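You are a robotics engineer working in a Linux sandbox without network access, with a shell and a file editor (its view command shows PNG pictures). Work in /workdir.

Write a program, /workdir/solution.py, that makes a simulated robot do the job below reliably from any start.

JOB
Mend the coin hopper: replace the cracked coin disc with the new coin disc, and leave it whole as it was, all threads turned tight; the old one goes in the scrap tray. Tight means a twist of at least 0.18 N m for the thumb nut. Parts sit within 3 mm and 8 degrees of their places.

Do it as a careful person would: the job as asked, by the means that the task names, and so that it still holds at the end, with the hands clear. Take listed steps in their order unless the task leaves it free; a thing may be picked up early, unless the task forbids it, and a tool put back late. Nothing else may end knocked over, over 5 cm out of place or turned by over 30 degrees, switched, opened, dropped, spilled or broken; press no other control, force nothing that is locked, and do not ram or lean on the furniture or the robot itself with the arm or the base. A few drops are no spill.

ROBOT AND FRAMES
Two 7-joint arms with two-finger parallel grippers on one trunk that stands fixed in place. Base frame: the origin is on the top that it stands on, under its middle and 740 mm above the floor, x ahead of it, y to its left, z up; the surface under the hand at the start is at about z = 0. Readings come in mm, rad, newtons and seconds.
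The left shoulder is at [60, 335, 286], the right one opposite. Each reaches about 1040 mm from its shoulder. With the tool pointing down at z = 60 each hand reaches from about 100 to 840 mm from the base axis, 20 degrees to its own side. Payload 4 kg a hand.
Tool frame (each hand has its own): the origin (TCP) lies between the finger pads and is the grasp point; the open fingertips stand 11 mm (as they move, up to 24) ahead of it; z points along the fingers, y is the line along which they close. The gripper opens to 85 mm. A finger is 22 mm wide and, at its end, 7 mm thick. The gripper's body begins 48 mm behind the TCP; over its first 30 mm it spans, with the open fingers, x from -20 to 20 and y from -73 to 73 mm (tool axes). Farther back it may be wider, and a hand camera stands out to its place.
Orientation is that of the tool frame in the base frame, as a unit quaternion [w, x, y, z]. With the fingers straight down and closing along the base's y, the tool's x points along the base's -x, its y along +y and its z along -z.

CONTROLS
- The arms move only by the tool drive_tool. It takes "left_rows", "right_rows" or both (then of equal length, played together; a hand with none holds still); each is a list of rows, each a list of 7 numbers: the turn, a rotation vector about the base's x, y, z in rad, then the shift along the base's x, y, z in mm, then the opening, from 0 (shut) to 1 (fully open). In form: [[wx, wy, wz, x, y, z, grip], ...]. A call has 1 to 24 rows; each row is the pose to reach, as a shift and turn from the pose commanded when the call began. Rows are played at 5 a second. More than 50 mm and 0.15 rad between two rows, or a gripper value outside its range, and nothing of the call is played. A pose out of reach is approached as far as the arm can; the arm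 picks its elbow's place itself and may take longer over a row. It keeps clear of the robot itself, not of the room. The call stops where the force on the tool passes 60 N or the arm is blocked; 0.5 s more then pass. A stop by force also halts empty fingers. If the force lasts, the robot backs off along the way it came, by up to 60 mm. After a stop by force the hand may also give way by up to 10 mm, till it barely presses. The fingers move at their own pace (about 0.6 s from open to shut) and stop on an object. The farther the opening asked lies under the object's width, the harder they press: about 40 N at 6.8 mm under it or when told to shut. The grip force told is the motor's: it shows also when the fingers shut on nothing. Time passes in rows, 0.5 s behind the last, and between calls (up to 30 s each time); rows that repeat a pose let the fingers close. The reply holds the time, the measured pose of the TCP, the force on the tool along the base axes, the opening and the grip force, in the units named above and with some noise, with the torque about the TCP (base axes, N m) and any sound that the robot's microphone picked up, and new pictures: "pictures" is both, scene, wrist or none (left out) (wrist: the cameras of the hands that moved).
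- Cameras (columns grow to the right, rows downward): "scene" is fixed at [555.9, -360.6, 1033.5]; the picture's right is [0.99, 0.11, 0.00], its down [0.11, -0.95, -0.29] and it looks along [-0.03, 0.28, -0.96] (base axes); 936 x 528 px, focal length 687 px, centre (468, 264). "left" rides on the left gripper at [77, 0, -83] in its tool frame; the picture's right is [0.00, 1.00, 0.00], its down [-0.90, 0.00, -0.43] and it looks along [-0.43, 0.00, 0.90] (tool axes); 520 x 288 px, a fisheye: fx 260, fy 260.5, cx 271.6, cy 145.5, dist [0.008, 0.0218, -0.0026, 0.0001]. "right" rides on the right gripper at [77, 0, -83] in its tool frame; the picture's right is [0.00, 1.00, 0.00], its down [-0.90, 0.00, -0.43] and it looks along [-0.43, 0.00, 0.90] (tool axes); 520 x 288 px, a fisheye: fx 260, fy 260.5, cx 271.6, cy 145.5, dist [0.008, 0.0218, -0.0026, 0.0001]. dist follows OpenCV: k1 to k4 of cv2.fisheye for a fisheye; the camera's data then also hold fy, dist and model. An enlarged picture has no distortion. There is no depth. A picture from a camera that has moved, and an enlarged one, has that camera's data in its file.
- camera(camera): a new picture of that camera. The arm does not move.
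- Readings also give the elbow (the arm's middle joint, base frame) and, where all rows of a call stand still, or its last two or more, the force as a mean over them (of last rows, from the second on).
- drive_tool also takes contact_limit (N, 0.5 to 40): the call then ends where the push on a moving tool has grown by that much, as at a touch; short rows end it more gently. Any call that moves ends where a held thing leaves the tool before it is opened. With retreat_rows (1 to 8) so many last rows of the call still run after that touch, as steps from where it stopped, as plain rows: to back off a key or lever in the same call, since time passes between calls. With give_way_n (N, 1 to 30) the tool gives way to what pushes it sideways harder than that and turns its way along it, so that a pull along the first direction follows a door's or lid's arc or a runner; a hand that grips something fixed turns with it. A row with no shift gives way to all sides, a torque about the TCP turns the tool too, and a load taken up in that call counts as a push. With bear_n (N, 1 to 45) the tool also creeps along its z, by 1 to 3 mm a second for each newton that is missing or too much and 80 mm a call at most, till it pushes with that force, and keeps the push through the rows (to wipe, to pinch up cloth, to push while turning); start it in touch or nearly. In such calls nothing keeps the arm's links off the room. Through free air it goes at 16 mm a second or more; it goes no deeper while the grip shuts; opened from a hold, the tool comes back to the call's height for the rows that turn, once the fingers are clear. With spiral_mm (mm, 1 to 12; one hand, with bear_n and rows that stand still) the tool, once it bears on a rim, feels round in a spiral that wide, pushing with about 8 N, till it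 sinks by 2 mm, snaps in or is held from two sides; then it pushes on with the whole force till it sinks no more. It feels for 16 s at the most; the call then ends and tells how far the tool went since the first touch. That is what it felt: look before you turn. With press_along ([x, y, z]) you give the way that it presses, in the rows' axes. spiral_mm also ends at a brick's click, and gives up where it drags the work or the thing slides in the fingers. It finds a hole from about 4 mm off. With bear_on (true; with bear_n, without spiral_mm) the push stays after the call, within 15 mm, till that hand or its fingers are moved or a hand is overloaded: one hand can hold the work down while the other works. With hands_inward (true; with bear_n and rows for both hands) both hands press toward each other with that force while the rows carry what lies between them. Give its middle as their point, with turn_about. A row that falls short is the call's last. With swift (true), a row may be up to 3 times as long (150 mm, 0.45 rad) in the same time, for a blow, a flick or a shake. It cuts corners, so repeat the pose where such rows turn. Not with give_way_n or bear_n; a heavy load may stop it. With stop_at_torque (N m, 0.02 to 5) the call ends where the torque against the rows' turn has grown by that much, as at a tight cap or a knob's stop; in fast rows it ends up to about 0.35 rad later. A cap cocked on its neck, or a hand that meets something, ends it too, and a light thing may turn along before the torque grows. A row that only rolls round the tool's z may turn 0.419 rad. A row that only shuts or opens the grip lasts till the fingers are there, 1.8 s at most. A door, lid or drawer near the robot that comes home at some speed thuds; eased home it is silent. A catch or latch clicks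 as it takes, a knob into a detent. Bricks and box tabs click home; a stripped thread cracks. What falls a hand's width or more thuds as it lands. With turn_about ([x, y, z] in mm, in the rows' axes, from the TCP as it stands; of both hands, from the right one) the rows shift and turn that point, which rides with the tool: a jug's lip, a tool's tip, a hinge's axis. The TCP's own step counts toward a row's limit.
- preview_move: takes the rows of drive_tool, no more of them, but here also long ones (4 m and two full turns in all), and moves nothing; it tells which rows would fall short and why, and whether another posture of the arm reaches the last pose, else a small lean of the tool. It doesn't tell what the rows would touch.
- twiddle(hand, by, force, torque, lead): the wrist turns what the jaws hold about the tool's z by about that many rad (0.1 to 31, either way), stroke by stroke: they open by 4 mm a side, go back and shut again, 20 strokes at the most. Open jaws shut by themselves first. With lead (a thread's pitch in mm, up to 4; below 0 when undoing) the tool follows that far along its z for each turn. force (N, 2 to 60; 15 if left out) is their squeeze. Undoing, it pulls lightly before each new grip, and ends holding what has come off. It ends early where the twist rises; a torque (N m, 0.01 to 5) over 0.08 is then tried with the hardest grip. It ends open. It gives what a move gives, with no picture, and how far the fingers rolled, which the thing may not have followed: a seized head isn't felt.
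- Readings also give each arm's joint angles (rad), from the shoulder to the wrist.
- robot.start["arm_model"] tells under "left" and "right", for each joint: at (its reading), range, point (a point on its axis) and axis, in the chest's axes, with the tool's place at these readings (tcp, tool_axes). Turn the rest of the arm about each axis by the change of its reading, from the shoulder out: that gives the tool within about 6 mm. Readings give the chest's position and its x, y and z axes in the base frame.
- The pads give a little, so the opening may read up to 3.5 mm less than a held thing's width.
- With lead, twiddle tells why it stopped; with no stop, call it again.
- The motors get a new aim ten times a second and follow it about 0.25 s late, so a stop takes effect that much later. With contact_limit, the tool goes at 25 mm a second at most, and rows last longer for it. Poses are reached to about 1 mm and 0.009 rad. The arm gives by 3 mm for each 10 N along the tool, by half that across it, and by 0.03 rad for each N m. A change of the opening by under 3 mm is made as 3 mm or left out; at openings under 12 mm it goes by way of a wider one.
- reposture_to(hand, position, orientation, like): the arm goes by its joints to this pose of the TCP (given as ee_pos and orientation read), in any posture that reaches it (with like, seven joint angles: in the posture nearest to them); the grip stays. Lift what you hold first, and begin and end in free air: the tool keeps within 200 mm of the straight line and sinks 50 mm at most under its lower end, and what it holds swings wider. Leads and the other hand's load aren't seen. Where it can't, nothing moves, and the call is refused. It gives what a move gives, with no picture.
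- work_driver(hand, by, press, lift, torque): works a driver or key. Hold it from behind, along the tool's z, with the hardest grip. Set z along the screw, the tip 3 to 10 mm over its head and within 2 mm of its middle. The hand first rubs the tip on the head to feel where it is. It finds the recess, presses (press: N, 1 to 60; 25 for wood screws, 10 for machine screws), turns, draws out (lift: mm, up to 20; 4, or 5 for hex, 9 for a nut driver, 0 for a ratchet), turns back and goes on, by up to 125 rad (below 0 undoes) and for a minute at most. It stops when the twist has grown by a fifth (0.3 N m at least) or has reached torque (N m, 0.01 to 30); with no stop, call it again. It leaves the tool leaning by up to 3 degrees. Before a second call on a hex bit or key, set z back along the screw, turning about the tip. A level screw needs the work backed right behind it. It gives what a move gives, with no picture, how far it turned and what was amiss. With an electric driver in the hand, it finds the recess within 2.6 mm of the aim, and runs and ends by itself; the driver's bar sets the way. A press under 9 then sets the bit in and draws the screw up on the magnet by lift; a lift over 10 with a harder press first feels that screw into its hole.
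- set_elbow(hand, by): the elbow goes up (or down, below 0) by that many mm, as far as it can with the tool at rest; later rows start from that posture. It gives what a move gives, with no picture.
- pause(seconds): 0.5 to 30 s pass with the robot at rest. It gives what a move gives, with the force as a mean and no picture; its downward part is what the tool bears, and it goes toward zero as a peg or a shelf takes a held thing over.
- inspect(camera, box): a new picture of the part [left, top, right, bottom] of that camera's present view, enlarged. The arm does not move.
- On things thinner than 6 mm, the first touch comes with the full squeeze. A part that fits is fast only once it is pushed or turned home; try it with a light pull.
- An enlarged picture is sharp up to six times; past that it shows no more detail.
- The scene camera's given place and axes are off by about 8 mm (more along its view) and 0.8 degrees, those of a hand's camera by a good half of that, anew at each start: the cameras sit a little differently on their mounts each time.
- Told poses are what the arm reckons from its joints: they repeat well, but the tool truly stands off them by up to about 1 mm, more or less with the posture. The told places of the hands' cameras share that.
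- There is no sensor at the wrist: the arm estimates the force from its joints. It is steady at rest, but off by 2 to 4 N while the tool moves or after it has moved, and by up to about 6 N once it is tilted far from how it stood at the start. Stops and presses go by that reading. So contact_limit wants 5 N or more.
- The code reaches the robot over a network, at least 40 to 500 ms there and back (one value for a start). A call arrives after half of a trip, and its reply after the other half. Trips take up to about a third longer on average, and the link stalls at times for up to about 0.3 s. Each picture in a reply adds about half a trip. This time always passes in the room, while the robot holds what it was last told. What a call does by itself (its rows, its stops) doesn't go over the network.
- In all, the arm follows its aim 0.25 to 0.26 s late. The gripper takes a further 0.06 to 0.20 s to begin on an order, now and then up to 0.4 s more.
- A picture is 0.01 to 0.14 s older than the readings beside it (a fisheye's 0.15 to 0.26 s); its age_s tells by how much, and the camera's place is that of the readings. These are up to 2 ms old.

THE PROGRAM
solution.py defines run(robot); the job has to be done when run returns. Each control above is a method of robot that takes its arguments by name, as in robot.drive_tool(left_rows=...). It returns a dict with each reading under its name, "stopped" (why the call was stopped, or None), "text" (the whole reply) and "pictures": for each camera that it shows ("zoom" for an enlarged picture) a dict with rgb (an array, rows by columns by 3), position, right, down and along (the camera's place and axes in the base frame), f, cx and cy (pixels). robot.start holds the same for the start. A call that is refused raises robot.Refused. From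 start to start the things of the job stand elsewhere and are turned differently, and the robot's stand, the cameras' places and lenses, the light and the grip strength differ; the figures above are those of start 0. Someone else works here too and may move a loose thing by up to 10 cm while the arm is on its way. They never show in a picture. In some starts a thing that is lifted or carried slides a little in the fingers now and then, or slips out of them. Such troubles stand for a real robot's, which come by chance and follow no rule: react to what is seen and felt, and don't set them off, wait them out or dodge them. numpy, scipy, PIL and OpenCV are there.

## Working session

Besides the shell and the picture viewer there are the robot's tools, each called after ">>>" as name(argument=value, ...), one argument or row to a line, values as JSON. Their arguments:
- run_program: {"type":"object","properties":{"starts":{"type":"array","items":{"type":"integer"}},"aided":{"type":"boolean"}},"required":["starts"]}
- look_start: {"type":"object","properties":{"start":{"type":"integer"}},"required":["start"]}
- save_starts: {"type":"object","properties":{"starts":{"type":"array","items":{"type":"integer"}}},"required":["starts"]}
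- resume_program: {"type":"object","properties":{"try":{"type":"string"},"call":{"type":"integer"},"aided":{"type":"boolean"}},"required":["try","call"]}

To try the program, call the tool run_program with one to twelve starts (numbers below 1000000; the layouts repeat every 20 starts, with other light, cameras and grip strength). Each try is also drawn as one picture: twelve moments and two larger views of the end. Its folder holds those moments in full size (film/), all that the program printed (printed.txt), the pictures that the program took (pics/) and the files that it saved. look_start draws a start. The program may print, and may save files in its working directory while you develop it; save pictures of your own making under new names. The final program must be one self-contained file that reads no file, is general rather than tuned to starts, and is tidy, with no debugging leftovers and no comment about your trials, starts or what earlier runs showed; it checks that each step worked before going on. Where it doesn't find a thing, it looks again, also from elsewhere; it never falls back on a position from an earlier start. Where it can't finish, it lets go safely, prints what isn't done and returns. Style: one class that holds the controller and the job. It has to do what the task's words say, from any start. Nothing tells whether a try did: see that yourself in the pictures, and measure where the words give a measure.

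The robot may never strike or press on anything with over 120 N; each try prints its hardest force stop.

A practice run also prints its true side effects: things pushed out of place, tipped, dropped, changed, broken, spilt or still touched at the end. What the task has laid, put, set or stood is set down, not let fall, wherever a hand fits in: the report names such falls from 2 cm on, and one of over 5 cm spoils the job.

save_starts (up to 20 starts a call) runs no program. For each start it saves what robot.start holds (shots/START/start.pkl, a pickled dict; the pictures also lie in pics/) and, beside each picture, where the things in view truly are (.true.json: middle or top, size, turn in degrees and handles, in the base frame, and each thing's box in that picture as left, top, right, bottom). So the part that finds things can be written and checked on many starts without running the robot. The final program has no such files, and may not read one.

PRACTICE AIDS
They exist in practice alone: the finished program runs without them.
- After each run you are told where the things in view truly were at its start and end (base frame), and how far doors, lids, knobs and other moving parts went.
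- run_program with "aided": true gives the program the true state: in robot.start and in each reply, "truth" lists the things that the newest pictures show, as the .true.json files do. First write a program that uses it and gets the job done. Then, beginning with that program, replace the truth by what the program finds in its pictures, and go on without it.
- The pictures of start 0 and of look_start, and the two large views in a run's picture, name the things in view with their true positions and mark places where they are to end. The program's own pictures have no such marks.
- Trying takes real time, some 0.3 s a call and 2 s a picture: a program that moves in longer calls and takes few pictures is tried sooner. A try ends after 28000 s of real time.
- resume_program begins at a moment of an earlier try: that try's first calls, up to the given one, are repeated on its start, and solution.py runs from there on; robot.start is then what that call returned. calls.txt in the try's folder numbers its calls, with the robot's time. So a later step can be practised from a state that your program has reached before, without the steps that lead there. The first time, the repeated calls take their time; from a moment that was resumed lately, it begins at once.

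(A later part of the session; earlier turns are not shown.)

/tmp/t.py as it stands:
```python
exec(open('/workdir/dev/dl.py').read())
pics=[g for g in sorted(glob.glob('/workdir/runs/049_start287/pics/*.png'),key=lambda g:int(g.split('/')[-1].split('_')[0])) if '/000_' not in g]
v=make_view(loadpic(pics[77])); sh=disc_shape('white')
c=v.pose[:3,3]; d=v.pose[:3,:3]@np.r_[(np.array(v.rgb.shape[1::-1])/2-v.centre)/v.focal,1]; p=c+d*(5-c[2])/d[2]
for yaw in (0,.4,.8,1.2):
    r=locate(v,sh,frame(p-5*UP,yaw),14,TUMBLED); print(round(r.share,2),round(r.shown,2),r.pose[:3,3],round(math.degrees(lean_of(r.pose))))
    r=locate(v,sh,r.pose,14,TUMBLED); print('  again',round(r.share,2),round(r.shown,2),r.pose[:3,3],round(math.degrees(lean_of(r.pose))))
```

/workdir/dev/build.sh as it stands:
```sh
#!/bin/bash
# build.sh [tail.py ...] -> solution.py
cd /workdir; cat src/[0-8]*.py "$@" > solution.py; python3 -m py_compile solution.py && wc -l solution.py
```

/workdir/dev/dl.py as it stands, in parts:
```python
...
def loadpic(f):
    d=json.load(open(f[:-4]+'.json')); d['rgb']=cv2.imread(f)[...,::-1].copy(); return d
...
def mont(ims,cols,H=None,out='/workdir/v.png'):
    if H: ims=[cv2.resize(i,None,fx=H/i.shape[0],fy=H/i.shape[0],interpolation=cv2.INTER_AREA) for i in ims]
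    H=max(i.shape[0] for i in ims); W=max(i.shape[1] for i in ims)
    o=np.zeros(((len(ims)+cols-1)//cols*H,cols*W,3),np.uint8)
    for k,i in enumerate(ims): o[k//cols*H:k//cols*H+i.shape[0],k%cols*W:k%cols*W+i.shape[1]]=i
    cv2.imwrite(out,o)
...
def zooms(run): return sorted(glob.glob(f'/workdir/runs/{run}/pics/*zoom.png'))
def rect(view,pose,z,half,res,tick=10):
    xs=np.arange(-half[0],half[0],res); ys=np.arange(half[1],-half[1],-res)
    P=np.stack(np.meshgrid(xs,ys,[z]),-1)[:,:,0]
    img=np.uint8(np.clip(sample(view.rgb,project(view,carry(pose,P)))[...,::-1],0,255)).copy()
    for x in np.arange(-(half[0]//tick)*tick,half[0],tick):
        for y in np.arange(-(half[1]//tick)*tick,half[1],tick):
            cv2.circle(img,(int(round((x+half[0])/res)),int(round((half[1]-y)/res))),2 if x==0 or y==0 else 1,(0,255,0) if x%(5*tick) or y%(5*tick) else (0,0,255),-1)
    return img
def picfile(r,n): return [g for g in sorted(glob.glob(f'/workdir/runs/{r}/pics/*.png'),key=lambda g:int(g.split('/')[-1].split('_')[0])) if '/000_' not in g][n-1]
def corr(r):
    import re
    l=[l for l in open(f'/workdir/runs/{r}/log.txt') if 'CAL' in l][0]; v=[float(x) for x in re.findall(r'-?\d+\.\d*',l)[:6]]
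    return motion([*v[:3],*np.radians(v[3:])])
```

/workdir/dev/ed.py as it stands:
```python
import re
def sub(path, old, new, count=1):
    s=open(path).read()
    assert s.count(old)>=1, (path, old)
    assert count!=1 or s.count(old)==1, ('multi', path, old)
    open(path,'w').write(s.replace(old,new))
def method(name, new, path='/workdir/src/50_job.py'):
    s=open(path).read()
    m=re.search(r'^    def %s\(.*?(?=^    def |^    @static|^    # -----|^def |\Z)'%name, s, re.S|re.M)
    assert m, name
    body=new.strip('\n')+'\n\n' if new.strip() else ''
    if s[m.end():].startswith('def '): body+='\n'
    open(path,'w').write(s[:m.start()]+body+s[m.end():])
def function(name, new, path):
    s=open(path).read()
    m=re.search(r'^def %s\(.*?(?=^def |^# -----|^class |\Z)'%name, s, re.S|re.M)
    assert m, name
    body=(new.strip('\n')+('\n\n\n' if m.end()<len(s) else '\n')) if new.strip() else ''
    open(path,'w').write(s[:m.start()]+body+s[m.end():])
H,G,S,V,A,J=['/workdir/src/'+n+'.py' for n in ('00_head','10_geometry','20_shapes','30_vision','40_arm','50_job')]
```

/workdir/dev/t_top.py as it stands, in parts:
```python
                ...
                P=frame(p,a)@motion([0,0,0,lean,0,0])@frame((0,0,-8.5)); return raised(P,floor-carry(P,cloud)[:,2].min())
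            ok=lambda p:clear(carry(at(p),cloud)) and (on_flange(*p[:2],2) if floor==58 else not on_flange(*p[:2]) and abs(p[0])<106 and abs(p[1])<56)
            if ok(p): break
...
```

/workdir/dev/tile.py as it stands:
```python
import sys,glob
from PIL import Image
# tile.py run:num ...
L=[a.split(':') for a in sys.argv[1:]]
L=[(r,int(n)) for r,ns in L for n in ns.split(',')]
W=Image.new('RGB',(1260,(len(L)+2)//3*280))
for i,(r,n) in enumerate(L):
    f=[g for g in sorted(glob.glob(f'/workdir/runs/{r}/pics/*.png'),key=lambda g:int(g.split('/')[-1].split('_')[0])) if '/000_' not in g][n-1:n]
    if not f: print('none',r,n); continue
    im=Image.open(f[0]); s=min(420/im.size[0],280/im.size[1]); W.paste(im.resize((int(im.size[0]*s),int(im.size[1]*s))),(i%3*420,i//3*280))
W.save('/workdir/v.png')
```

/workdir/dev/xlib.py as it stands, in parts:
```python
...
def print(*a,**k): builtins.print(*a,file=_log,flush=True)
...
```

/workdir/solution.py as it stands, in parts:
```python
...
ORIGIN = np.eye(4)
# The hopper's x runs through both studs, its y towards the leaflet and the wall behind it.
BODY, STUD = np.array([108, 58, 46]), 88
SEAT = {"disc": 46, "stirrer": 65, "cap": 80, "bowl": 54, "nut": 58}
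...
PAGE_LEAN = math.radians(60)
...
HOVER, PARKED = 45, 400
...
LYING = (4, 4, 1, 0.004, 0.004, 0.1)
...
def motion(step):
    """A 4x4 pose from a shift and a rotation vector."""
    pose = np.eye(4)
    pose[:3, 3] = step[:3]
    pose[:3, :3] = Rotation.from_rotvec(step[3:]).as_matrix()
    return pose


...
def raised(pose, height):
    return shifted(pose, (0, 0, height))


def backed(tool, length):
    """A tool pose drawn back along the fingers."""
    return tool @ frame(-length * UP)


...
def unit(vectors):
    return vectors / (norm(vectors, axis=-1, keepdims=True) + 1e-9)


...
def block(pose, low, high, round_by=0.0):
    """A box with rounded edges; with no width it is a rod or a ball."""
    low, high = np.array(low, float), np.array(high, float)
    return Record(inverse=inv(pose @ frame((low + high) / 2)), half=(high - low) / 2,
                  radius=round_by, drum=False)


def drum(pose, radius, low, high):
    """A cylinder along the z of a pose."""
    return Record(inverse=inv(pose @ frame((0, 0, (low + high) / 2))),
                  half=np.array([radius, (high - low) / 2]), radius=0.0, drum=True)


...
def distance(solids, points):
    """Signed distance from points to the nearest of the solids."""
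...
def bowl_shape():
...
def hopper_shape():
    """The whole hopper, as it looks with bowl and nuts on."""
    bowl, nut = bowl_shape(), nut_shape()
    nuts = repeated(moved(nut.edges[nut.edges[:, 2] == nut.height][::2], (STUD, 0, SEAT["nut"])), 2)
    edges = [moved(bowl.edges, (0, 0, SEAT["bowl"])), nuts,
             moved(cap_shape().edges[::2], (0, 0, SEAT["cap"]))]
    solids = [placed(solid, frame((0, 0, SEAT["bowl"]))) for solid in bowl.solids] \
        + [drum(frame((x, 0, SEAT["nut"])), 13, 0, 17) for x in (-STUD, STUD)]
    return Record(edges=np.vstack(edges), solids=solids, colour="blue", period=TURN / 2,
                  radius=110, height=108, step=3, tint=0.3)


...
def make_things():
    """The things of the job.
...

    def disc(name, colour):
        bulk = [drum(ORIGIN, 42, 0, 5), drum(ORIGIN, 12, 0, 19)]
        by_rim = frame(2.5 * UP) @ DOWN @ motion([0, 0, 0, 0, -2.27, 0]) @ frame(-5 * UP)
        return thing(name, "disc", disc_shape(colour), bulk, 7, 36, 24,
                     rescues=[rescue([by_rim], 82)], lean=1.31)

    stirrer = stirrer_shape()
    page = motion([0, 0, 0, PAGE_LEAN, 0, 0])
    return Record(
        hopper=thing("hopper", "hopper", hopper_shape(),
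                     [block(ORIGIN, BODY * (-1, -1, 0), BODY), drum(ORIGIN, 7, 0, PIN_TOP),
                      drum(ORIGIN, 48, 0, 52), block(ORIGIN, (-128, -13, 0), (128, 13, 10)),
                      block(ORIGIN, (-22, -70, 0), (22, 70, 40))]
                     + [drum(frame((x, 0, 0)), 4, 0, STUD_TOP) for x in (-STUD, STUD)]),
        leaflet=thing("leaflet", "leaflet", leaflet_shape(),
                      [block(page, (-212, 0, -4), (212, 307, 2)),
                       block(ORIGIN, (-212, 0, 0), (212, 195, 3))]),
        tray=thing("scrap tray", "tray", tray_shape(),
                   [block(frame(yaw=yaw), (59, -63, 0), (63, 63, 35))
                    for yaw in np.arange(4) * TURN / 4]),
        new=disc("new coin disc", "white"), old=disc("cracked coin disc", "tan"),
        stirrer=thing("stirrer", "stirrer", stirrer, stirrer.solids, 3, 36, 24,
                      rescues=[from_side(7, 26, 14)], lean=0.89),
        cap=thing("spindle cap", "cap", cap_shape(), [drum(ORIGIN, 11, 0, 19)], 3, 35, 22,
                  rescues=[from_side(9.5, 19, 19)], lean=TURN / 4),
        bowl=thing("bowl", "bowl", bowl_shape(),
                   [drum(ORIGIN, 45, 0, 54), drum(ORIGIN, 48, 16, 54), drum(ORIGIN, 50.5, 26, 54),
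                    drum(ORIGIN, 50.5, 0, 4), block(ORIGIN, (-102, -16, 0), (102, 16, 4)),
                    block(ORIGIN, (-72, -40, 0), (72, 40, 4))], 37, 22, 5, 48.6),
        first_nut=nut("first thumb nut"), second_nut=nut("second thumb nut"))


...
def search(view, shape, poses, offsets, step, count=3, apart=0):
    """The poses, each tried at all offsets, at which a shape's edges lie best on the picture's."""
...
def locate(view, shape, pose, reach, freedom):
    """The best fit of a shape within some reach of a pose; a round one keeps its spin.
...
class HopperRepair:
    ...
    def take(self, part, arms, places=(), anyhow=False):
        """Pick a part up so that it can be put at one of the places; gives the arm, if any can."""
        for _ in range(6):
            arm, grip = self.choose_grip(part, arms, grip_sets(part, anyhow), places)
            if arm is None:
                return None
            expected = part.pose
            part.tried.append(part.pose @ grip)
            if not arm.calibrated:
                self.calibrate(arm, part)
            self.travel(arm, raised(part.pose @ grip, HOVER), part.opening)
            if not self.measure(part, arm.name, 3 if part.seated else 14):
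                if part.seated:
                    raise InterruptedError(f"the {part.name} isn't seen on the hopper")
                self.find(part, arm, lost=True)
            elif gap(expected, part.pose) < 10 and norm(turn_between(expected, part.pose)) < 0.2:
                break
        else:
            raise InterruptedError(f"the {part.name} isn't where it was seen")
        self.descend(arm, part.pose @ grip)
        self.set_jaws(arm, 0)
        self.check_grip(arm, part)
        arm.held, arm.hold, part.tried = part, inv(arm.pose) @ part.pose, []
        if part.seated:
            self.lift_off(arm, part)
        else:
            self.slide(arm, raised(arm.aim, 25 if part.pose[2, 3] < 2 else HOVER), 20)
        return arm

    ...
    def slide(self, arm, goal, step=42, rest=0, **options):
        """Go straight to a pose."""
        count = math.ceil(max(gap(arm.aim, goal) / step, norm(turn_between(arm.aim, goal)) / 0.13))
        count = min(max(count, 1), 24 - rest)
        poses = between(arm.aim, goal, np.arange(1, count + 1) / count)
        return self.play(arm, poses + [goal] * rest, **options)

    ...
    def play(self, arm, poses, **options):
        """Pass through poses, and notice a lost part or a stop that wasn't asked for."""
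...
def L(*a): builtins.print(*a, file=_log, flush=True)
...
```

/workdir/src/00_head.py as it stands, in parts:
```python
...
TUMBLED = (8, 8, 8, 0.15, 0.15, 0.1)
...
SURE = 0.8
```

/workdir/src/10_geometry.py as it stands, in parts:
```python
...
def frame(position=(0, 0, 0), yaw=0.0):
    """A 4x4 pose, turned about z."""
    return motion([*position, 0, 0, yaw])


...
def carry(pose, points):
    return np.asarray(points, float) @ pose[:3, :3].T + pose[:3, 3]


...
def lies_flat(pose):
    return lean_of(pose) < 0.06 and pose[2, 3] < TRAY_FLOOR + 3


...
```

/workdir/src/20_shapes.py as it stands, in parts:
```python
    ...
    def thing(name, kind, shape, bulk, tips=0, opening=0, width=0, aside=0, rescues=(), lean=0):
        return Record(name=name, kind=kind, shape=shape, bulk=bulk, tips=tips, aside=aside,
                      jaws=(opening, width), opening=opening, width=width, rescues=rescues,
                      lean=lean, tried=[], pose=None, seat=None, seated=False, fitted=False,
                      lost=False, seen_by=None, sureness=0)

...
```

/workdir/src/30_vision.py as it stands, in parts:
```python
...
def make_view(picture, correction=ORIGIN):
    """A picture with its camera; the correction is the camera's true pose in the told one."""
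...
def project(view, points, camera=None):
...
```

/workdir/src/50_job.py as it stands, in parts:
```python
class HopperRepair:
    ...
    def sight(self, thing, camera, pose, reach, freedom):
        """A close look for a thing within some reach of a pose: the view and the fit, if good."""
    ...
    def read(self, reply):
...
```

```bash
cd /workdir && cat > /tmp/hop2.py <<'E'
exec(open('/workdir/dev/dl.py').read())
r='056_start323'; C=corr(r); Hp=frame((600,20,0),math.pi)
def wire(img,v,P,lo,hi,col,k):
    Cn=np.array([[x,y,z] for x in (lo[0],hi[0]) for y in (lo[1],hi[1]) for z in (lo[2],hi[2])],float)
    for i in range(8):
        for j in (1,2,4):
            if not i&j: cv2.polylines(img,[np.int32(project(v,carry(P,np.linspace(Cn[i],Cn[i|j],8)))*k)],False,col,1,cv2.LINE_AA)
ims=[]
for f in ('130_zoom','140_zoom','022_zoom'):
    v=make_view(loadpic(f'/workdir/runs/{r}/pics/{f}.png'),C); k=2
    img=cv2.resize(np.uint8(np.clip(v.rgb[...,::-1]*1.2,0,255)),None,fx=k,fy=k)
    wire(img,v,Hp,(-108,-58,0),(108,58,46),(0,255,0),k); wire(img,v,Hp,(-128,-13,0),(128,13,10),(0,0,255),k)
    ims.append(img); print(img.shape)
mont(ims,2)
E
python3 /tmp/hop2.py
```

```text
(1040, 1040, 3)
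(1040, 1040, 3)
(1040, 1040, 3)
```

View /workdir/v.png

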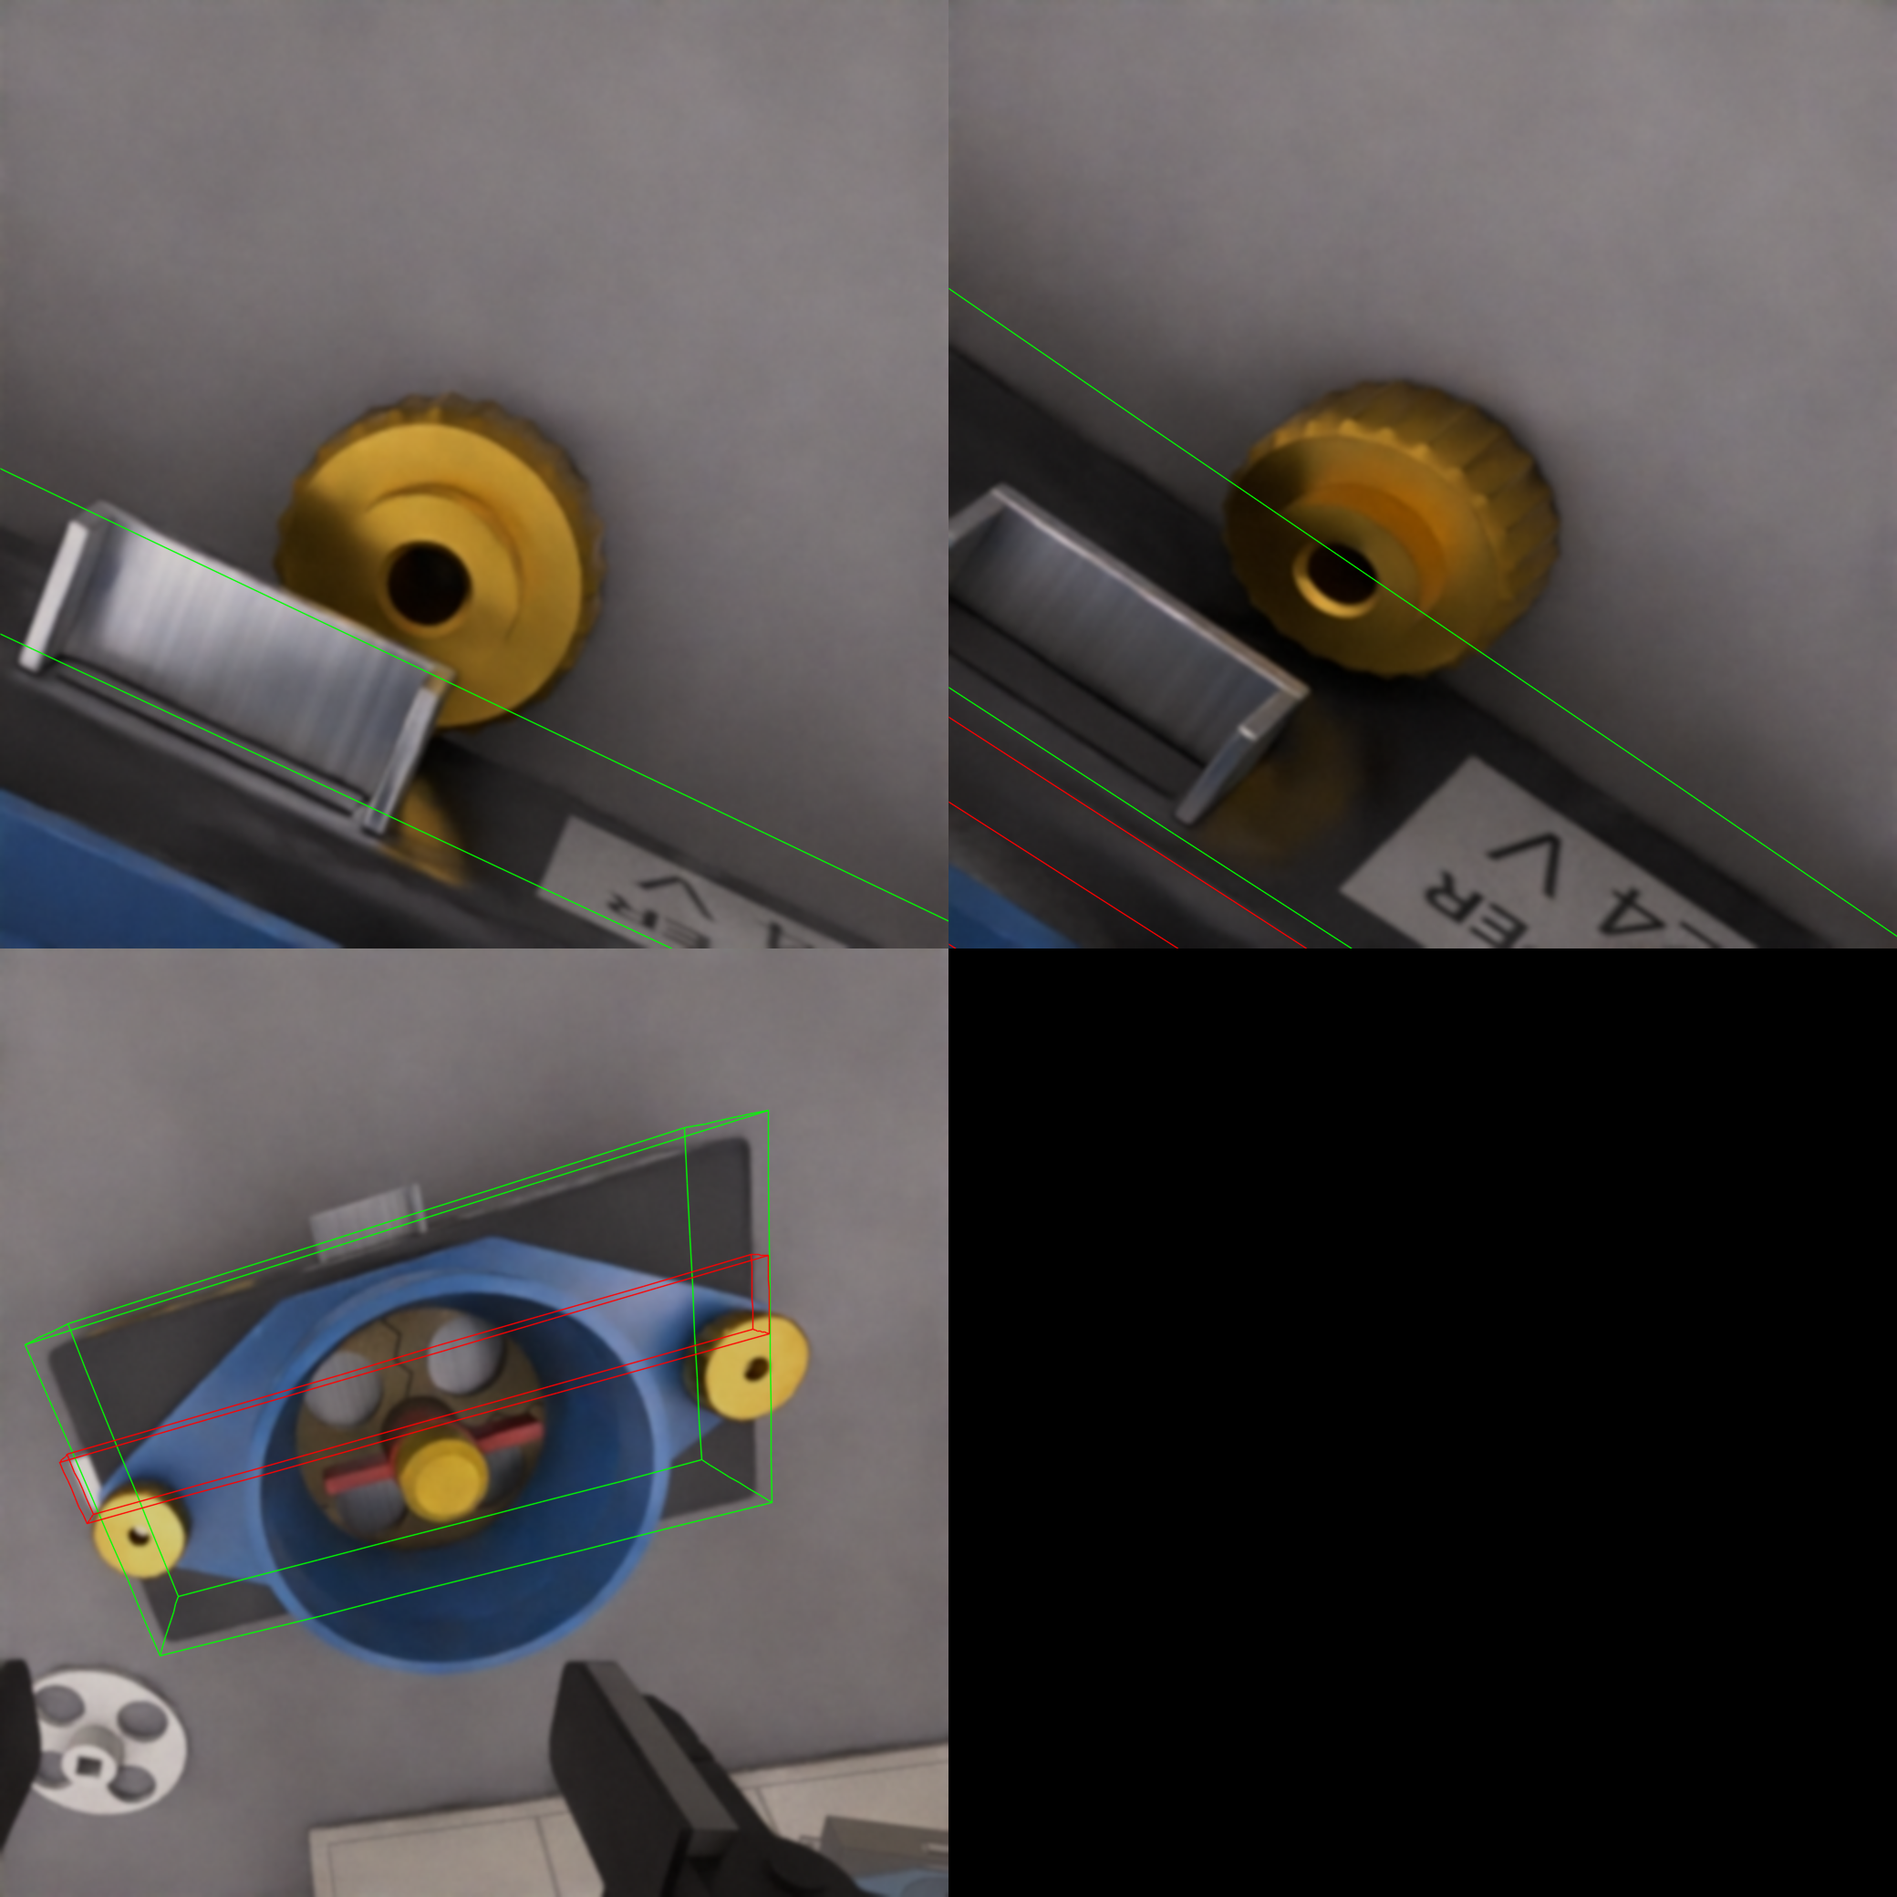

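```bash
cd /workdir && cat > /tmp/hop3.py <<'E'
exec(open('/workdir/dev/dl.py').read())
r='056_start323'; C=corr(r); Hp=frame((600,20,0),math.pi)
V={f:make_view(loadpic(f'/workdir/runs/{r}/pics/{f}_zoom.png'),C) for f in ('130','140','022')}
off={'130':(0,0),'140':(966,0),'022':(0,966)}
def tri(obs,z=None):
    def res(p): return np.concatenate([project(V[f],carry(Hp,p))-(np.subtract(u,off[f])*2080/1932/2) for f,u in obs]+([[100*(p[2]-z)]] if z is not None else []))
    s=least_squares(res,[0,-60,20.]); return s.x.round(1),round(float(np.abs(s.fun).max()),1)
for a,b in (((465,685),(1333,705)),((440,703),(1274,745)),((385,845),(1208,838)),((103,512),(1018,494))): print(tri([('130',a),('140',b)]))
for u in ((1600,768),(1100,438)): print(tri([('140',u)],0))
for u in ((765,1155),(46,1372),(170,1675),(772,1522)): print(tri([('022',u)],46))
r='056_start322'; C=corr(r); Hp=frame((400,-20,0),0); ims=[]
for f in (picfile(r,32),picfile(r,36),*zooms(r)[3:7]):
    v=make_view(loadpic(f),C); print(carry(inv(Hp),v.pose[:3,3]).round(),end=' ')
    ims.append(rect(v,Hp@frame((90,20,0)),3,(55,55),.3))
mont(ims,3)
E
python3 /tmp/hop3.py
```

```text
(array([-15.7, -67.3,  31.1]), 1.0)
(array([-14.8, -67.4,  40.2]), 0.9)
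(array([-15.2, -55. ,  40.8]), 0.9)
(array([ 15.9, -67.3,  31.2]), 2.0)
(array([-35.8, -53.7,  -0. ]), 0.0)
(array([ 20.3, -52.8,  -0. ]), 0.0)
(array([-103.6,  -53.5,   46. ]), 0.0)
(array([102.5, -55.6,  46. ]), 0.0)
(array([104. ,  54.2,  46. ]), 0.0)
(array([-103.7,   53.7,   46. ]), 0.0)
[150.  50. 252.] [128.  83. 324.] [-82. -27. 330.] [ 40.  32. 270.] [ 76. -16. 329.] [ 42. -29. 269.] 
```

View /workdir/v.png

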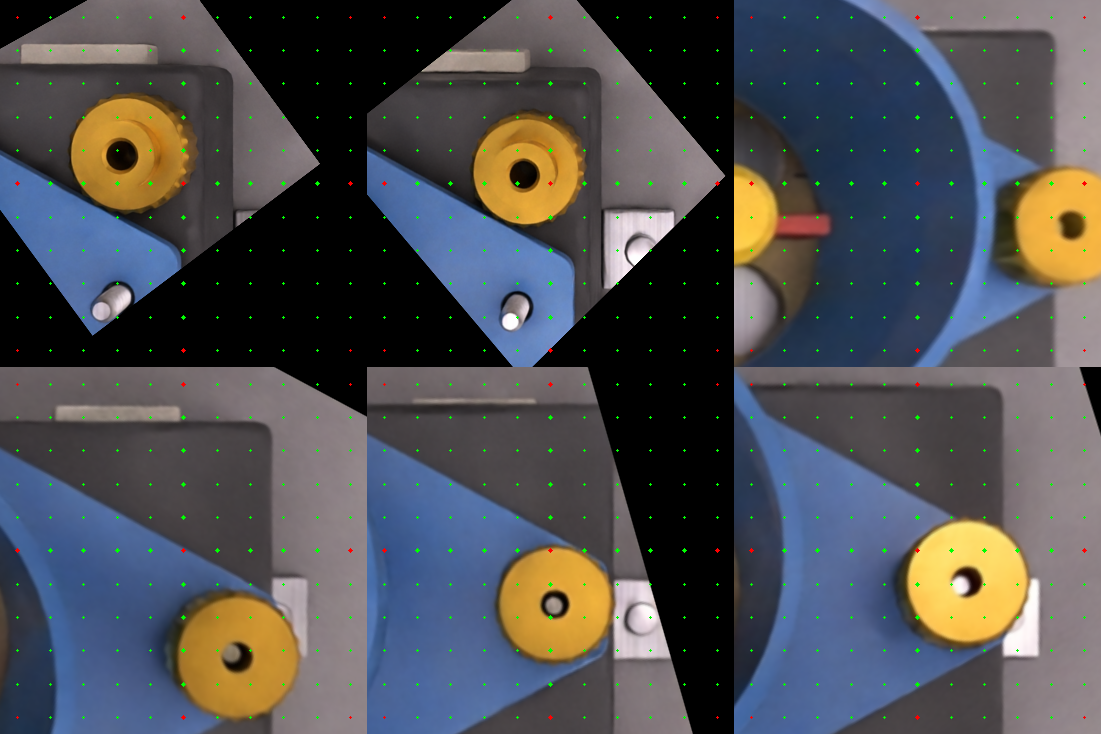

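```bash
cd /workdir && cat > /tmp/e.py <<'E'
exec(open('/workdir/dev/ed.py').read())
sub(H,'np.array([108, 58, 46])','np.array([105, 55, 46])')
sub(S,'''block(ORIGIN, (-128, -13, 0), (128, 13, 10)),
                      block(ORIGIN, (-22, -70, 0), (22, 70, 40))]''','''block(ORIGIN, (-127, -12, 0), (127, 12, 5)),
                      block(ORIGIN, (-16, -68, 30), (16, 0, 41)),
                      block(ORIGIN, (48, 0, 12), (85, 61, 30))]''')
sub(S,'''                   [drum(ORIGIN, 45, 0, 54), drum(ORIGIN, 48, 16, 54), drum(ORIGIN, 50.5, 26, 54),
                    drum(ORIGIN, 50.5, 0, 4), block(ORIGIN, (-102, -16, 0), (102, 16, 4)),
                    block(ORIGIN, (-72, -40, 0), (72, 40, 4))], 37, 22, 5, 48.6),''','''FUNNEL''')
sub(S,'''bowl_shape(),
FUNNEL''','''bowl_shape(), funnel + flange, 37, 22, 5, 48.6),''')
sub(S,'''    page = motion([0, 0, 0, PAGE_LEAN, 0, 0])
''','''    page = motion([0, 0, 0, PAGE_LEAN, 0, 0])
    funnel = [drum(ORIGIN, radius, low, 54) for radius, low in ((45, 0), (48, 16), (50.5, 26))]
    flange = [block(frame((58 * x, 15.5 * y, 0), -0.495 * x * y), (-41, -17.5, 0), (41, 17.5, 4))
              for x in (-1, 1) for y in (-1, 1)] + [block(ORIGIN, (-30, -50.5, 0), (30, 50.5, 4))]
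''')
sub(J,'''            self.slide(arm, raised(arm.aim, 25 if part.pose[2, 3] < 2 else HOVER), 20)
''','''            out = backed(arm.aim, 25)
            self.play(arm, [backed(arm.aim, 12), out, raised(out, 20 * (part.pose[2, 3] > 2))])
''')
sub('dev/t_top.py','abs(p[0])<106 and abs(p[1])<56','abs(p[0])<102 and abs(p[1])<52')
E
python3 /tmp/e.py; bash dev/build.sh; awk 'length>100' solution.py
cat > /tmp/fl.py <<'E'
exec(open('/workdir/dev/dl.py').read())
import re
T=make_things(); e=T.bowl.shape.edges; e=e[(e[:,2]<4)&(np.hypot(abs(e[:,0])-88,e[:,1])>6)]
d=distance(T.bowl.bulk,e[:,:3]*(1,1,0)+(0,0,2)+unit(e[:,:3]*(1,1,0))*0); print('flange edge dist',d.min(),d.max())
out=[]
for f in sorted(glob.glob('/workdir/runs/0[3-5]*/log.txt')):
    r=f.split('/')[3]; L=open(f).read().split('\n')
    for a,b in zip(L,L[1:]):
        m=re.search(r'SIGHT .*(nut|cap) share (\S+)/.*?\[(.*?)\] (\S+) lean (\S+).*tilt 180',b)
        if m and 'measure/sight' in a and 'scene' not in a and float(m[5])>170:
            p=np.array(m[3].split(),float); sh=(T.first_nut if m[1]=='nut' else T.cap).shape
            v=make_view(loadpic(picfile(r,int(a.split()[-1]))),corr(r))
            res=locate(v,sh,frame(p-(0,0,sh.height)),14,LYING); out.append(f'{m[1]}{m[2]}>{res.share:.2f}')
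print(*out)
E
python3 /tmp/fl.py; for t in t_top t_grips; do for r in "range(60,70)" "range(70,80)"; do OMP_NUM_THREADS=1 python3 dev/$t.py "$r" & done; wait; done
```

```text
1914 solution.py
flange edge dist -0.44290479709656694 4.736136262932035
nut0.87>0.66 nut0.86>0.63 nut0.83>0.49 cap1.00>0.38 nut0.72>0.59 nut0.78>0.57 nut0.76>0.53 nut0.84>0.64 nut0.92>0.31 nut0.84>0.37 nut0.85>0.40 nut0.73>0.59 nut0.82>0.53 nut0.86>0.69 nut0.96>0.38 nut0.94>0.36 nut0.85>0.67 cap0.98>0.70 cap0.95>0.72 cap1.00>0.45 cap1.00>0.44 cap0.96>0.74 cap1.00>0.44 cap1.00>0.44 cap0.98>0.69 cap0.98>0.70 cap1.00>0.39 cap0.97>0.73 cap1.00>0.45 cap1.00>0.46 cap1.00>0.54 cap0.99>0.70 cap1.00>0.39 cap1.00>0.44 cap0.98>0.41 nut0.87>0.61 nut0.85>0.61 nut0.70>0.59 cap1.00>0.49 cap1.00>0.51 cap1.00>0.49 cap1.00>0.50 cap1.00>0.46 nut0.90>0.48 nut0.88>0.41 nut0.87>0.45 nut0.75>0.57 nut0.74>0.68 nut0.86>0.53 nut0.93>0.50 nut0.87>0.69 nut0.87>0.49 nut0.81>0.60 nut0.81>0.64 nut0.85>0.66 cap0.98>0.76 cap0.98>0.75 cap0.99>0.75 cap1.00>0.53 cap1.00>0.44 cap1.00>0.45 cap0.98>0.72 cap1.00>0.43 cap1.00>0.68 cap0.98>0.47 cap1.00>0.50 nut0.85>0.70 nut0.95>0.38 nut0.92>0.40 nut0.94>0.41 nut0.86>0.73 cap1.00>0.32 cap0.98>0.45 cap1.00>0.35 cap0.98>0.43 cap1.00>0.30 cap0.94>0.73 cap0.96>0.74 cap0.99>0.42 cap0.99>0.41 nut0.84>0.55 nut0.92>0.44 nut0.91>0.42 nut0.86>0.43 nut0.81>0.57 nut0.80>0.69 nut0.81>0.65 nut0.92>0.40 nut0.93>0.35 nut0.86>0.65 nut0.90>0.36 nut0.83>0.76
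{(58, 0): (20, 20), (46, 0): (20, 20), (58, 1): (19, 20), (46, 1): (20, 20), (58, 2): (20, 20), (46, 2): (20, 20)} 9:58/1[46,-39]a65
{(58, 0): (19, 20), (46, 0): (20, 20), (58, 1): (17, 20), (46, 1): (20, 20), (58, 2): (19, 20), (46, 2): (20, 20)} 13:58/0[-57,-22]a154 13:58/1[-58,-12]a94 13:58/2[-55,-23]a77 17:58/1[-51,-29]a114 19:58/1[53,31]a83
{0: (60, 60), 1: (55, 60), 2: (58, 60)} 11n1[-378,-54]bowl13 11c1[124,21]hopp0 13n1[2,-73]hopp4 13n2[32,-70]hopp1 15n1[281,-69]tray27 17c1[9,-87]hopp15 18n2[121,49]hopp2
{0: (59, 60), 1: (52, 60), 2: (60, 60)} 0n1[26,-70]hopp1 1n1[-21,-70]hopp1 2c1[52,-66]hopp0 3n1[-87,-70]hopp1 4c1[282,37]tray0 5n1[13,-69]hopp0 7n0[17,-70]hopp1 7n1[-60,-86]hopp17 7c1[132,25]hopp4
```

```bash
cd /workdir && cat > /tmp/e.py <<'E'
exec(open('/workdir/dev/ed.py').read())
method('measure','''
    def measure(self, thing, camera, reach, freedom=LYING):
        """Set a thing's pose right by a close look; tells whether it is there.

        A round part looks much the same upside down, so a fit that is only fair is doubted.
        """
        if not thing.seated and not lies_flat(thing.pose):
            freedom = TUMBLED
        found = self.sight(thing, camera, thing.pose, reach, freedom)[1]
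        if found is None:
            return False
        thing.pose = found.pose
        if found.share < SURE and freedom is LYING and not (thing.seated or thing.shape.period):
            self.measure(thing, camera, reach, TUMBLED)
        return True
''')
E
python3 /tmp/e.py; bash dev/build.sh dev/tail.py dev/flange.py
```

```text
2017 solution.py
```

>>> run_program(
  starts=[322,323,324,326],
  aided=true,
)

```text
start 322: the program ran to its end; ended at 1020 s after 409 calls; force stops 0; side effects: none; picture: runs/057_start322/film.png
truly, at the start (base frame, mm): coin disc middle [562.0, -153.0, 10.0], turned 57.0 degrees; stirrer middle [400.0, -20.0, 72.0], turned 0.0 degrees; hopper bowl middle [400.0, -20.0, 81.0], turned 0.0 degrees; spindle cap middle [400.0, -20.0, 89.0], turned 0.0 degrees; thumb nut middle [312.0, -20.0, 67.0], turned 0.0 degrees; thumb nut middle [488.0, -20.0, 67.0], turned 0.0 degrees; cracked coin disc middle [400.0, -20.0, 56.0], turned 0.0 degrees; scrap top [779.0, 41.0, 4.0], turned 25.0 degrees; coin hopper leaflet middle [418.0, 174.0, 133.0], turned -4.0 degrees
truly, at the end (base frame, mm): coin disc middle [562.0, -153.0, 10.0], turned 57.0 degrees; stirrer middle [400.0, -20.0, 72.0], turned 0.0 degrees; hopper bowl middle [401.0, -20.0, 81.0], turned 0.0 degrees; spindle cap middle [400.0, -20.0, 89.0], turned 0.0 degrees; thumb nut middle [342.0, -32.0, 71.0], turned 129.0 degrees; thumb nut middle [616.0, -45.0, 9.0], turned -165.0 degrees; cracked coin disc middle [400.0, -20.0, 56.0], turned 0.0 degrees; scrap top [779.0, 41.0, 4.0], turned 25.0 degrees; coin hopper leaflet middle [418.0, 174.0, 133.0], turned -4.0 degrees
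Trouble: the first thumb nut slipped out of the fingers.
Trouble: dropped.
Trouble: dropped.
Trouble: dropped.
Trouble: dropped.
Trouble: dropped.
Stopped: end of exercise. Not done: take off the second thumb nut; take off the bowl; take off the spindle cap; take off the stirrer; lay the cracked disc in the scrap tray; fit the new coin disc; fit the stirrer; fit the spindle cap; fit the bowl; fit the first thumb nut; fit the second thumb nut; clear the hands
t 1020 calls 409 pics 77 cpu 189 main right

start 323: the program ran to its end; ended at 731 s after 348 calls; force stops 0; side effects: none; picture: runs/057_start323/film.png
truly, at the start (base frame, mm): coin disc middle [430.0, -99.0, 10.0], turned -29.0 degrees; stirrer middle [600.0, 20.0, 72.0], turned 180.0 degrees; hopper bowl middle [600.0, 20.0, 81.0], turned 180.0 degrees; spindle cap middle [600.0, 20.0, 89.0], turned 180.0 degrees; thumb nut middle [688.0, 20.0, 67.0], turned 180.0 degrees; thumb nut middle [512.0, 20.0, 67.0], turned 180.0 degrees; cracked coin disc middle [600.0, 20.0, 56.0], turned 180.0 degrees; scrap top [255.0, 64.0, 4.0], turned 168.0 degrees; scrap tray middle [255.0, 64.0, 18.0], turned 168.0 degrees; coin hopper leaflet middle [711.0, -293.0, 133.0], turned 175.0 degrees
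truly, at the end (base frame, mm): coin disc middle [430.0, -99.0, 10.0], turned -29.0 degrees; stirrer middle [600.0, 20.0, 72.0], turned 180.0 degrees; hopper bowl middle [600.0, 20.0, 81.0], turned -180.0 degrees; spindle cap middle [600.0, 20.0, 89.0], turned 180.0 degrees; thumb nut middle [623.0, 292.0, 13.0], turned 16.0 degrees; thumb nut middle [548.0, -15.0, 71.0], turned 77.0 degrees; cracked coin disc middle [600.0, 20.0, 56.0], turned 180.0 degrees; scrap top [255.0, 64.0, 4.0], turned 168.0 degrees; coin hopper leaflet middle [711.0, -293.0, 133.0], turned 175.0 degrees; scrap tray middle [255.0, 64.0, 18.0], turned 168.0 degrees
Trouble: dropped.
Trouble: dropped.
Trouble: dropped.
Trouble: dropped.
Trouble: dropped.
Trouble: dropped.
Stopped: end of exercise. Not done: take off the second thumb nut; take off the bowl; take off the spindle cap; take off the stirrer; lay the cracked disc in the scrap tray; fit the new coin disc; fit the stirrer; fit the spindle cap; fit the bowl; fit the first thumb nut; fit the second thumb nut; clear the hands
t 730 calls 348 pics 89 cpu 173 main left

start 324: the program ran to its end; ended at 712 s after 366 calls; force stops 0; side effects: none; picture: runs/057_start324/film.png
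truly, at the start (base frame, mm): coin disc middle [492.0, -174.0, 10.0], turned 172.0 degrees; stirrer middle [400.0, -20.0, 72.0], turned 0.0 degrees; hopper bowl middle [400.0, -20.0, 81.0], turned 0.0 degrees; spindle cap middle [400.0, -20.0, 89.0], turned 0.0 degrees; thumb nut middle [312.0, -20.0, 67.0], turned 0.0 degrees; thumb nut middle [488.0, -20.0, 67.0], turned 0.0 degrees; cracked coin disc middle [400.0, -20.0, 56.0], turned 0.0 degrees; scrap top [675.0, 91.0, 4.0], turned 0.0 degrees; coin hopper leaflet middle [289.0, 172.0, 133.0], turned -1.0 degrees; scrap tray middle [675.0, 91.0, 18.0], turned 0.0 degrees
truly, at the end (base frame, mm): coin disc middle [492.0, -174.0, 10.0], turned 172.0 degrees; stirrer middle [400.0, -20.0, 72.0], turned 0.0 degrees; hopper bowl middle [401.0, -20.0, 81.0], turned 0.0 degrees; spindle cap middle [400.0, -20.0, 89.0], turned 0.0 degrees; thumb nut middle [346.0, -44.0, 71.0], turned 140.0 degrees; thumb nut middle [617.0, -115.0, 9.0], turned 49.0 degrees; cracked coin disc middle [400.0, -20.0, 56.0], turned 0.0 degrees; scrap top [675.0, 91.0, 4.0], turned 0.0 degrees; coin hopper leaflet middle [289.0, 172.0, 133.0], turned -1.0 degrees; scrap tray middle [675.0, 91.0, 18.0], turned 0.0 degrees
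Trouble: dropped.
Trouble: dropped.
Trouble: dropped.
Trouble: dropped.
Trouble: dropped.
Trouble: dropped.
Stopped: end of exercise. Not done: take off the second thumb nut; take off the bowl; take off the spindle cap; take off the stirrer; lay the cracked disc in the scrap tray; fit the new coin disc; fit the stirrer; fit the spindle cap; fit the bowl; fit the first thumb nut; fit the second thumb nut; clear the hands
t 712 calls 366 pics 78 cpu 152 main right

start 326: the program ran to its end; ended at 251 s after 138 calls; force stops 0; side effects: none; picture: runs/057_start326/film.png
truly, at the start (base frame, mm): coin disc middle [214.0, -79.0, 10.0], turned 80.0 degrees; stirrer middle [230.0, 150.0, 72.0], turned -90.0 degrees; hopper bowl middle [230.0, 150.0, 81.0], turned -90.0 degrees; spindle cap middle [230.0, 150.0, 89.0], turned -90.0 degrees; thumb nut middle [230.0, 238.0, 67.0], turned -90.0 degrees; thumb nut middle [230.0, 62.0, 67.0], turned -90.0 degrees; cracked coin disc middle [230.0, 150.0, 56.0], turned -90.0 degrees; scrap top [335.0, -232.0, 4.0], turned -107.0 degrees; coin hopper leaflet middle [417.0, 228.0, 133.0], turned -86.0 degrees; scrap tray middle [335.0, -232.0, 18.0], turned -107.0 degrees
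truly, at the end (base frame, mm): coin disc middle [214.0, -79.0, 10.0], turned 80.0 degrees; stirrer middle [230.0, 150.0, 72.0], turned -90.0 degrees; hopper bowl middle [230.0, 150.0, 81.0], turned -90.0 degrees; spindle cap middle [230.0, 150.0, 89.0], turned -90.0 degrees; thumb nut middle [230.0, 238.0, 67.0], turned -90.0 degrees; thumb nut middle [316.0, 88.0, 9.0], turned 156.0 degrees; cracked coin disc middle [230.0, 150.0, 56.0], turned -90.0 degrees; scrap top [335.0, -232.0, 4.0], turned -107.0 degrees; coin hopper leaflet middle [417.0, 228.0, 133.0], turned -86.0 degrees
Trouble: dropped.
Stopped: the first thumb nut is out of reach. Not done: take off the first thumb nut; take off the second thumb nut; take off the bowl; take off the spindle cap; take off the stirrer; lay the cracked disc in the scrap tray; fit the new coin disc; fit the stirrer; fit the spindle cap; fit the bowl; fit the first thumb nut; fit the second thumb nut; clear the hands
t 251 calls 138 pics 25 cpu 34 main right
```

```bash
cd /workdir && cat > dev/fl.sh <<'E'
for d in runs/$1_*; do echo == $d; grep "DROP\|>>> [TSA]" $d/log.txt | grep -v "dropped\|end of ex" | sed 's/\(first\|second\) thumb nut from .* to//; s/array//g; s/[().]//g; s/  */ /g' | cut -c1-90 | tr '\n' ' ' | sed 's/ DROP/\n/g'; echo; done
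E
bash dev/fl.sh 057; for s in 322 323 324 326; do echo -n "$s:"; grep -o "pic [0-9]*" runs/057_start$s/log.txt | tail -1; done
```

```text
== runs/057_start322
>>> Trouble: the first thumb nut slipped out of the fingers >>> AFTER [217 -23 -0] 0 
 [[-88, -0, 67], 0, [100, 76, 9], 0] >>> AFTER [100 77 0] 0 
 [[-88, -0, 67], 0, [62, 20, 67], 180] >>> AFTER [ 169 -240 18] 180 
 [[-207, -107, 13], 90, [ 160, -282, 13], 90] >>> AFTER [ 144 -288 13] 90 
 [[-67, 2, 67], 0, [216, -25, 9], 0] >>> AFTER [-192 24 0] 0 
 [[-58, -12, 71], 90, [216, -25, 9], 0] >>> AFTER [-65 -18 71] 90 
== runs/057_start323

 [[-88, -1, 67], 0, [ 154, -262, 13], 90] >>> AFTER [ 168 -167 0] 0 
 [[-88, -1, 67], 0, [ 71, -14, 67], 0] >>> AFTER [215 1 0] 0 
 [[-88, -1, 67], 0, [52, 34, 71], 90] >>> AFTER [60 35 65] 90 
 [[-140, -125, 9], 180, [52, 34, 71], 90] >>> AFTER [ -26 -264 13] 90 
 [[-80, -43, 59], 90, [52, 34, 71], 90] >>> AFTER [ -25 -239 0] 0 
 [[-186, 73, 9], 180, [52, 34, 71], 90] >>> AFTER [ -25 -264 13] 90 
== runs/057_start324

 [[-87, 1, 67], 0, [66, 23, 67], 0] >>> AFTER [193 -48 0] 0 
 [[-87, 1, 67], 0, [ 73, -11, 67], 0] >>> AFTER [193 -48 0] 0 
 [[-87, 1, 67], 0, [82, 36, 57], 38] >>> AFTER [216 -96 0] 0 
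 [[-78, -38, 55], 0, [218, -95, 9], 0] >>> AFTER [-192 24 0] 0 
 [[-59, -4, 67], 0, [218, -95, 9], 0] >>> AFTER [ 24 -239 0] 0 
 [[-53, -23, 71], 90, [218, -95, 9], 0] >>> AFTER [-60 -28 65] 90 
== runs/057_start326

 [[-87, -0, 67], 0, [63, 86, 9], 180] >>> AFTER [62 86 17] 179 >>> Stopped: the first thumb nut is out of reach Not done: take off the first thumb nut; t 
322:pic 77
323:pic 89
324:pic 78
326:pic 25
```

```bash
cd /workdir && n=$(grep -B1 "SIGHT first.* 6[0-9]\.[0-9 ]\].*tilt 90" runs/057_start323/log.txt | grep -o "pic [0-9]*" | tail -1 | cut -c5-); python3 dev/tile.py 057_start322:77 057_start323:$n 057_start324:78 057_start326:24,25; cat dev/draw_track.py | head -5
```

```text
exec(open('/workdir/dev/dl.py').read())
S=0.22; W,Hh=300,240
img=np.full((4*Hh,5*W,3),255,np.uint8)
col={'first thumb nut':(0,160,255),'second thumb nut':(0,100,200),'bowl':(255,80,0),'spindle cap':(0,200,200),'stirrer':(0,0,255),'cracked coin disc':(120,160,180),'new coin disc':(120,120,120)}
for n in range(20):
```

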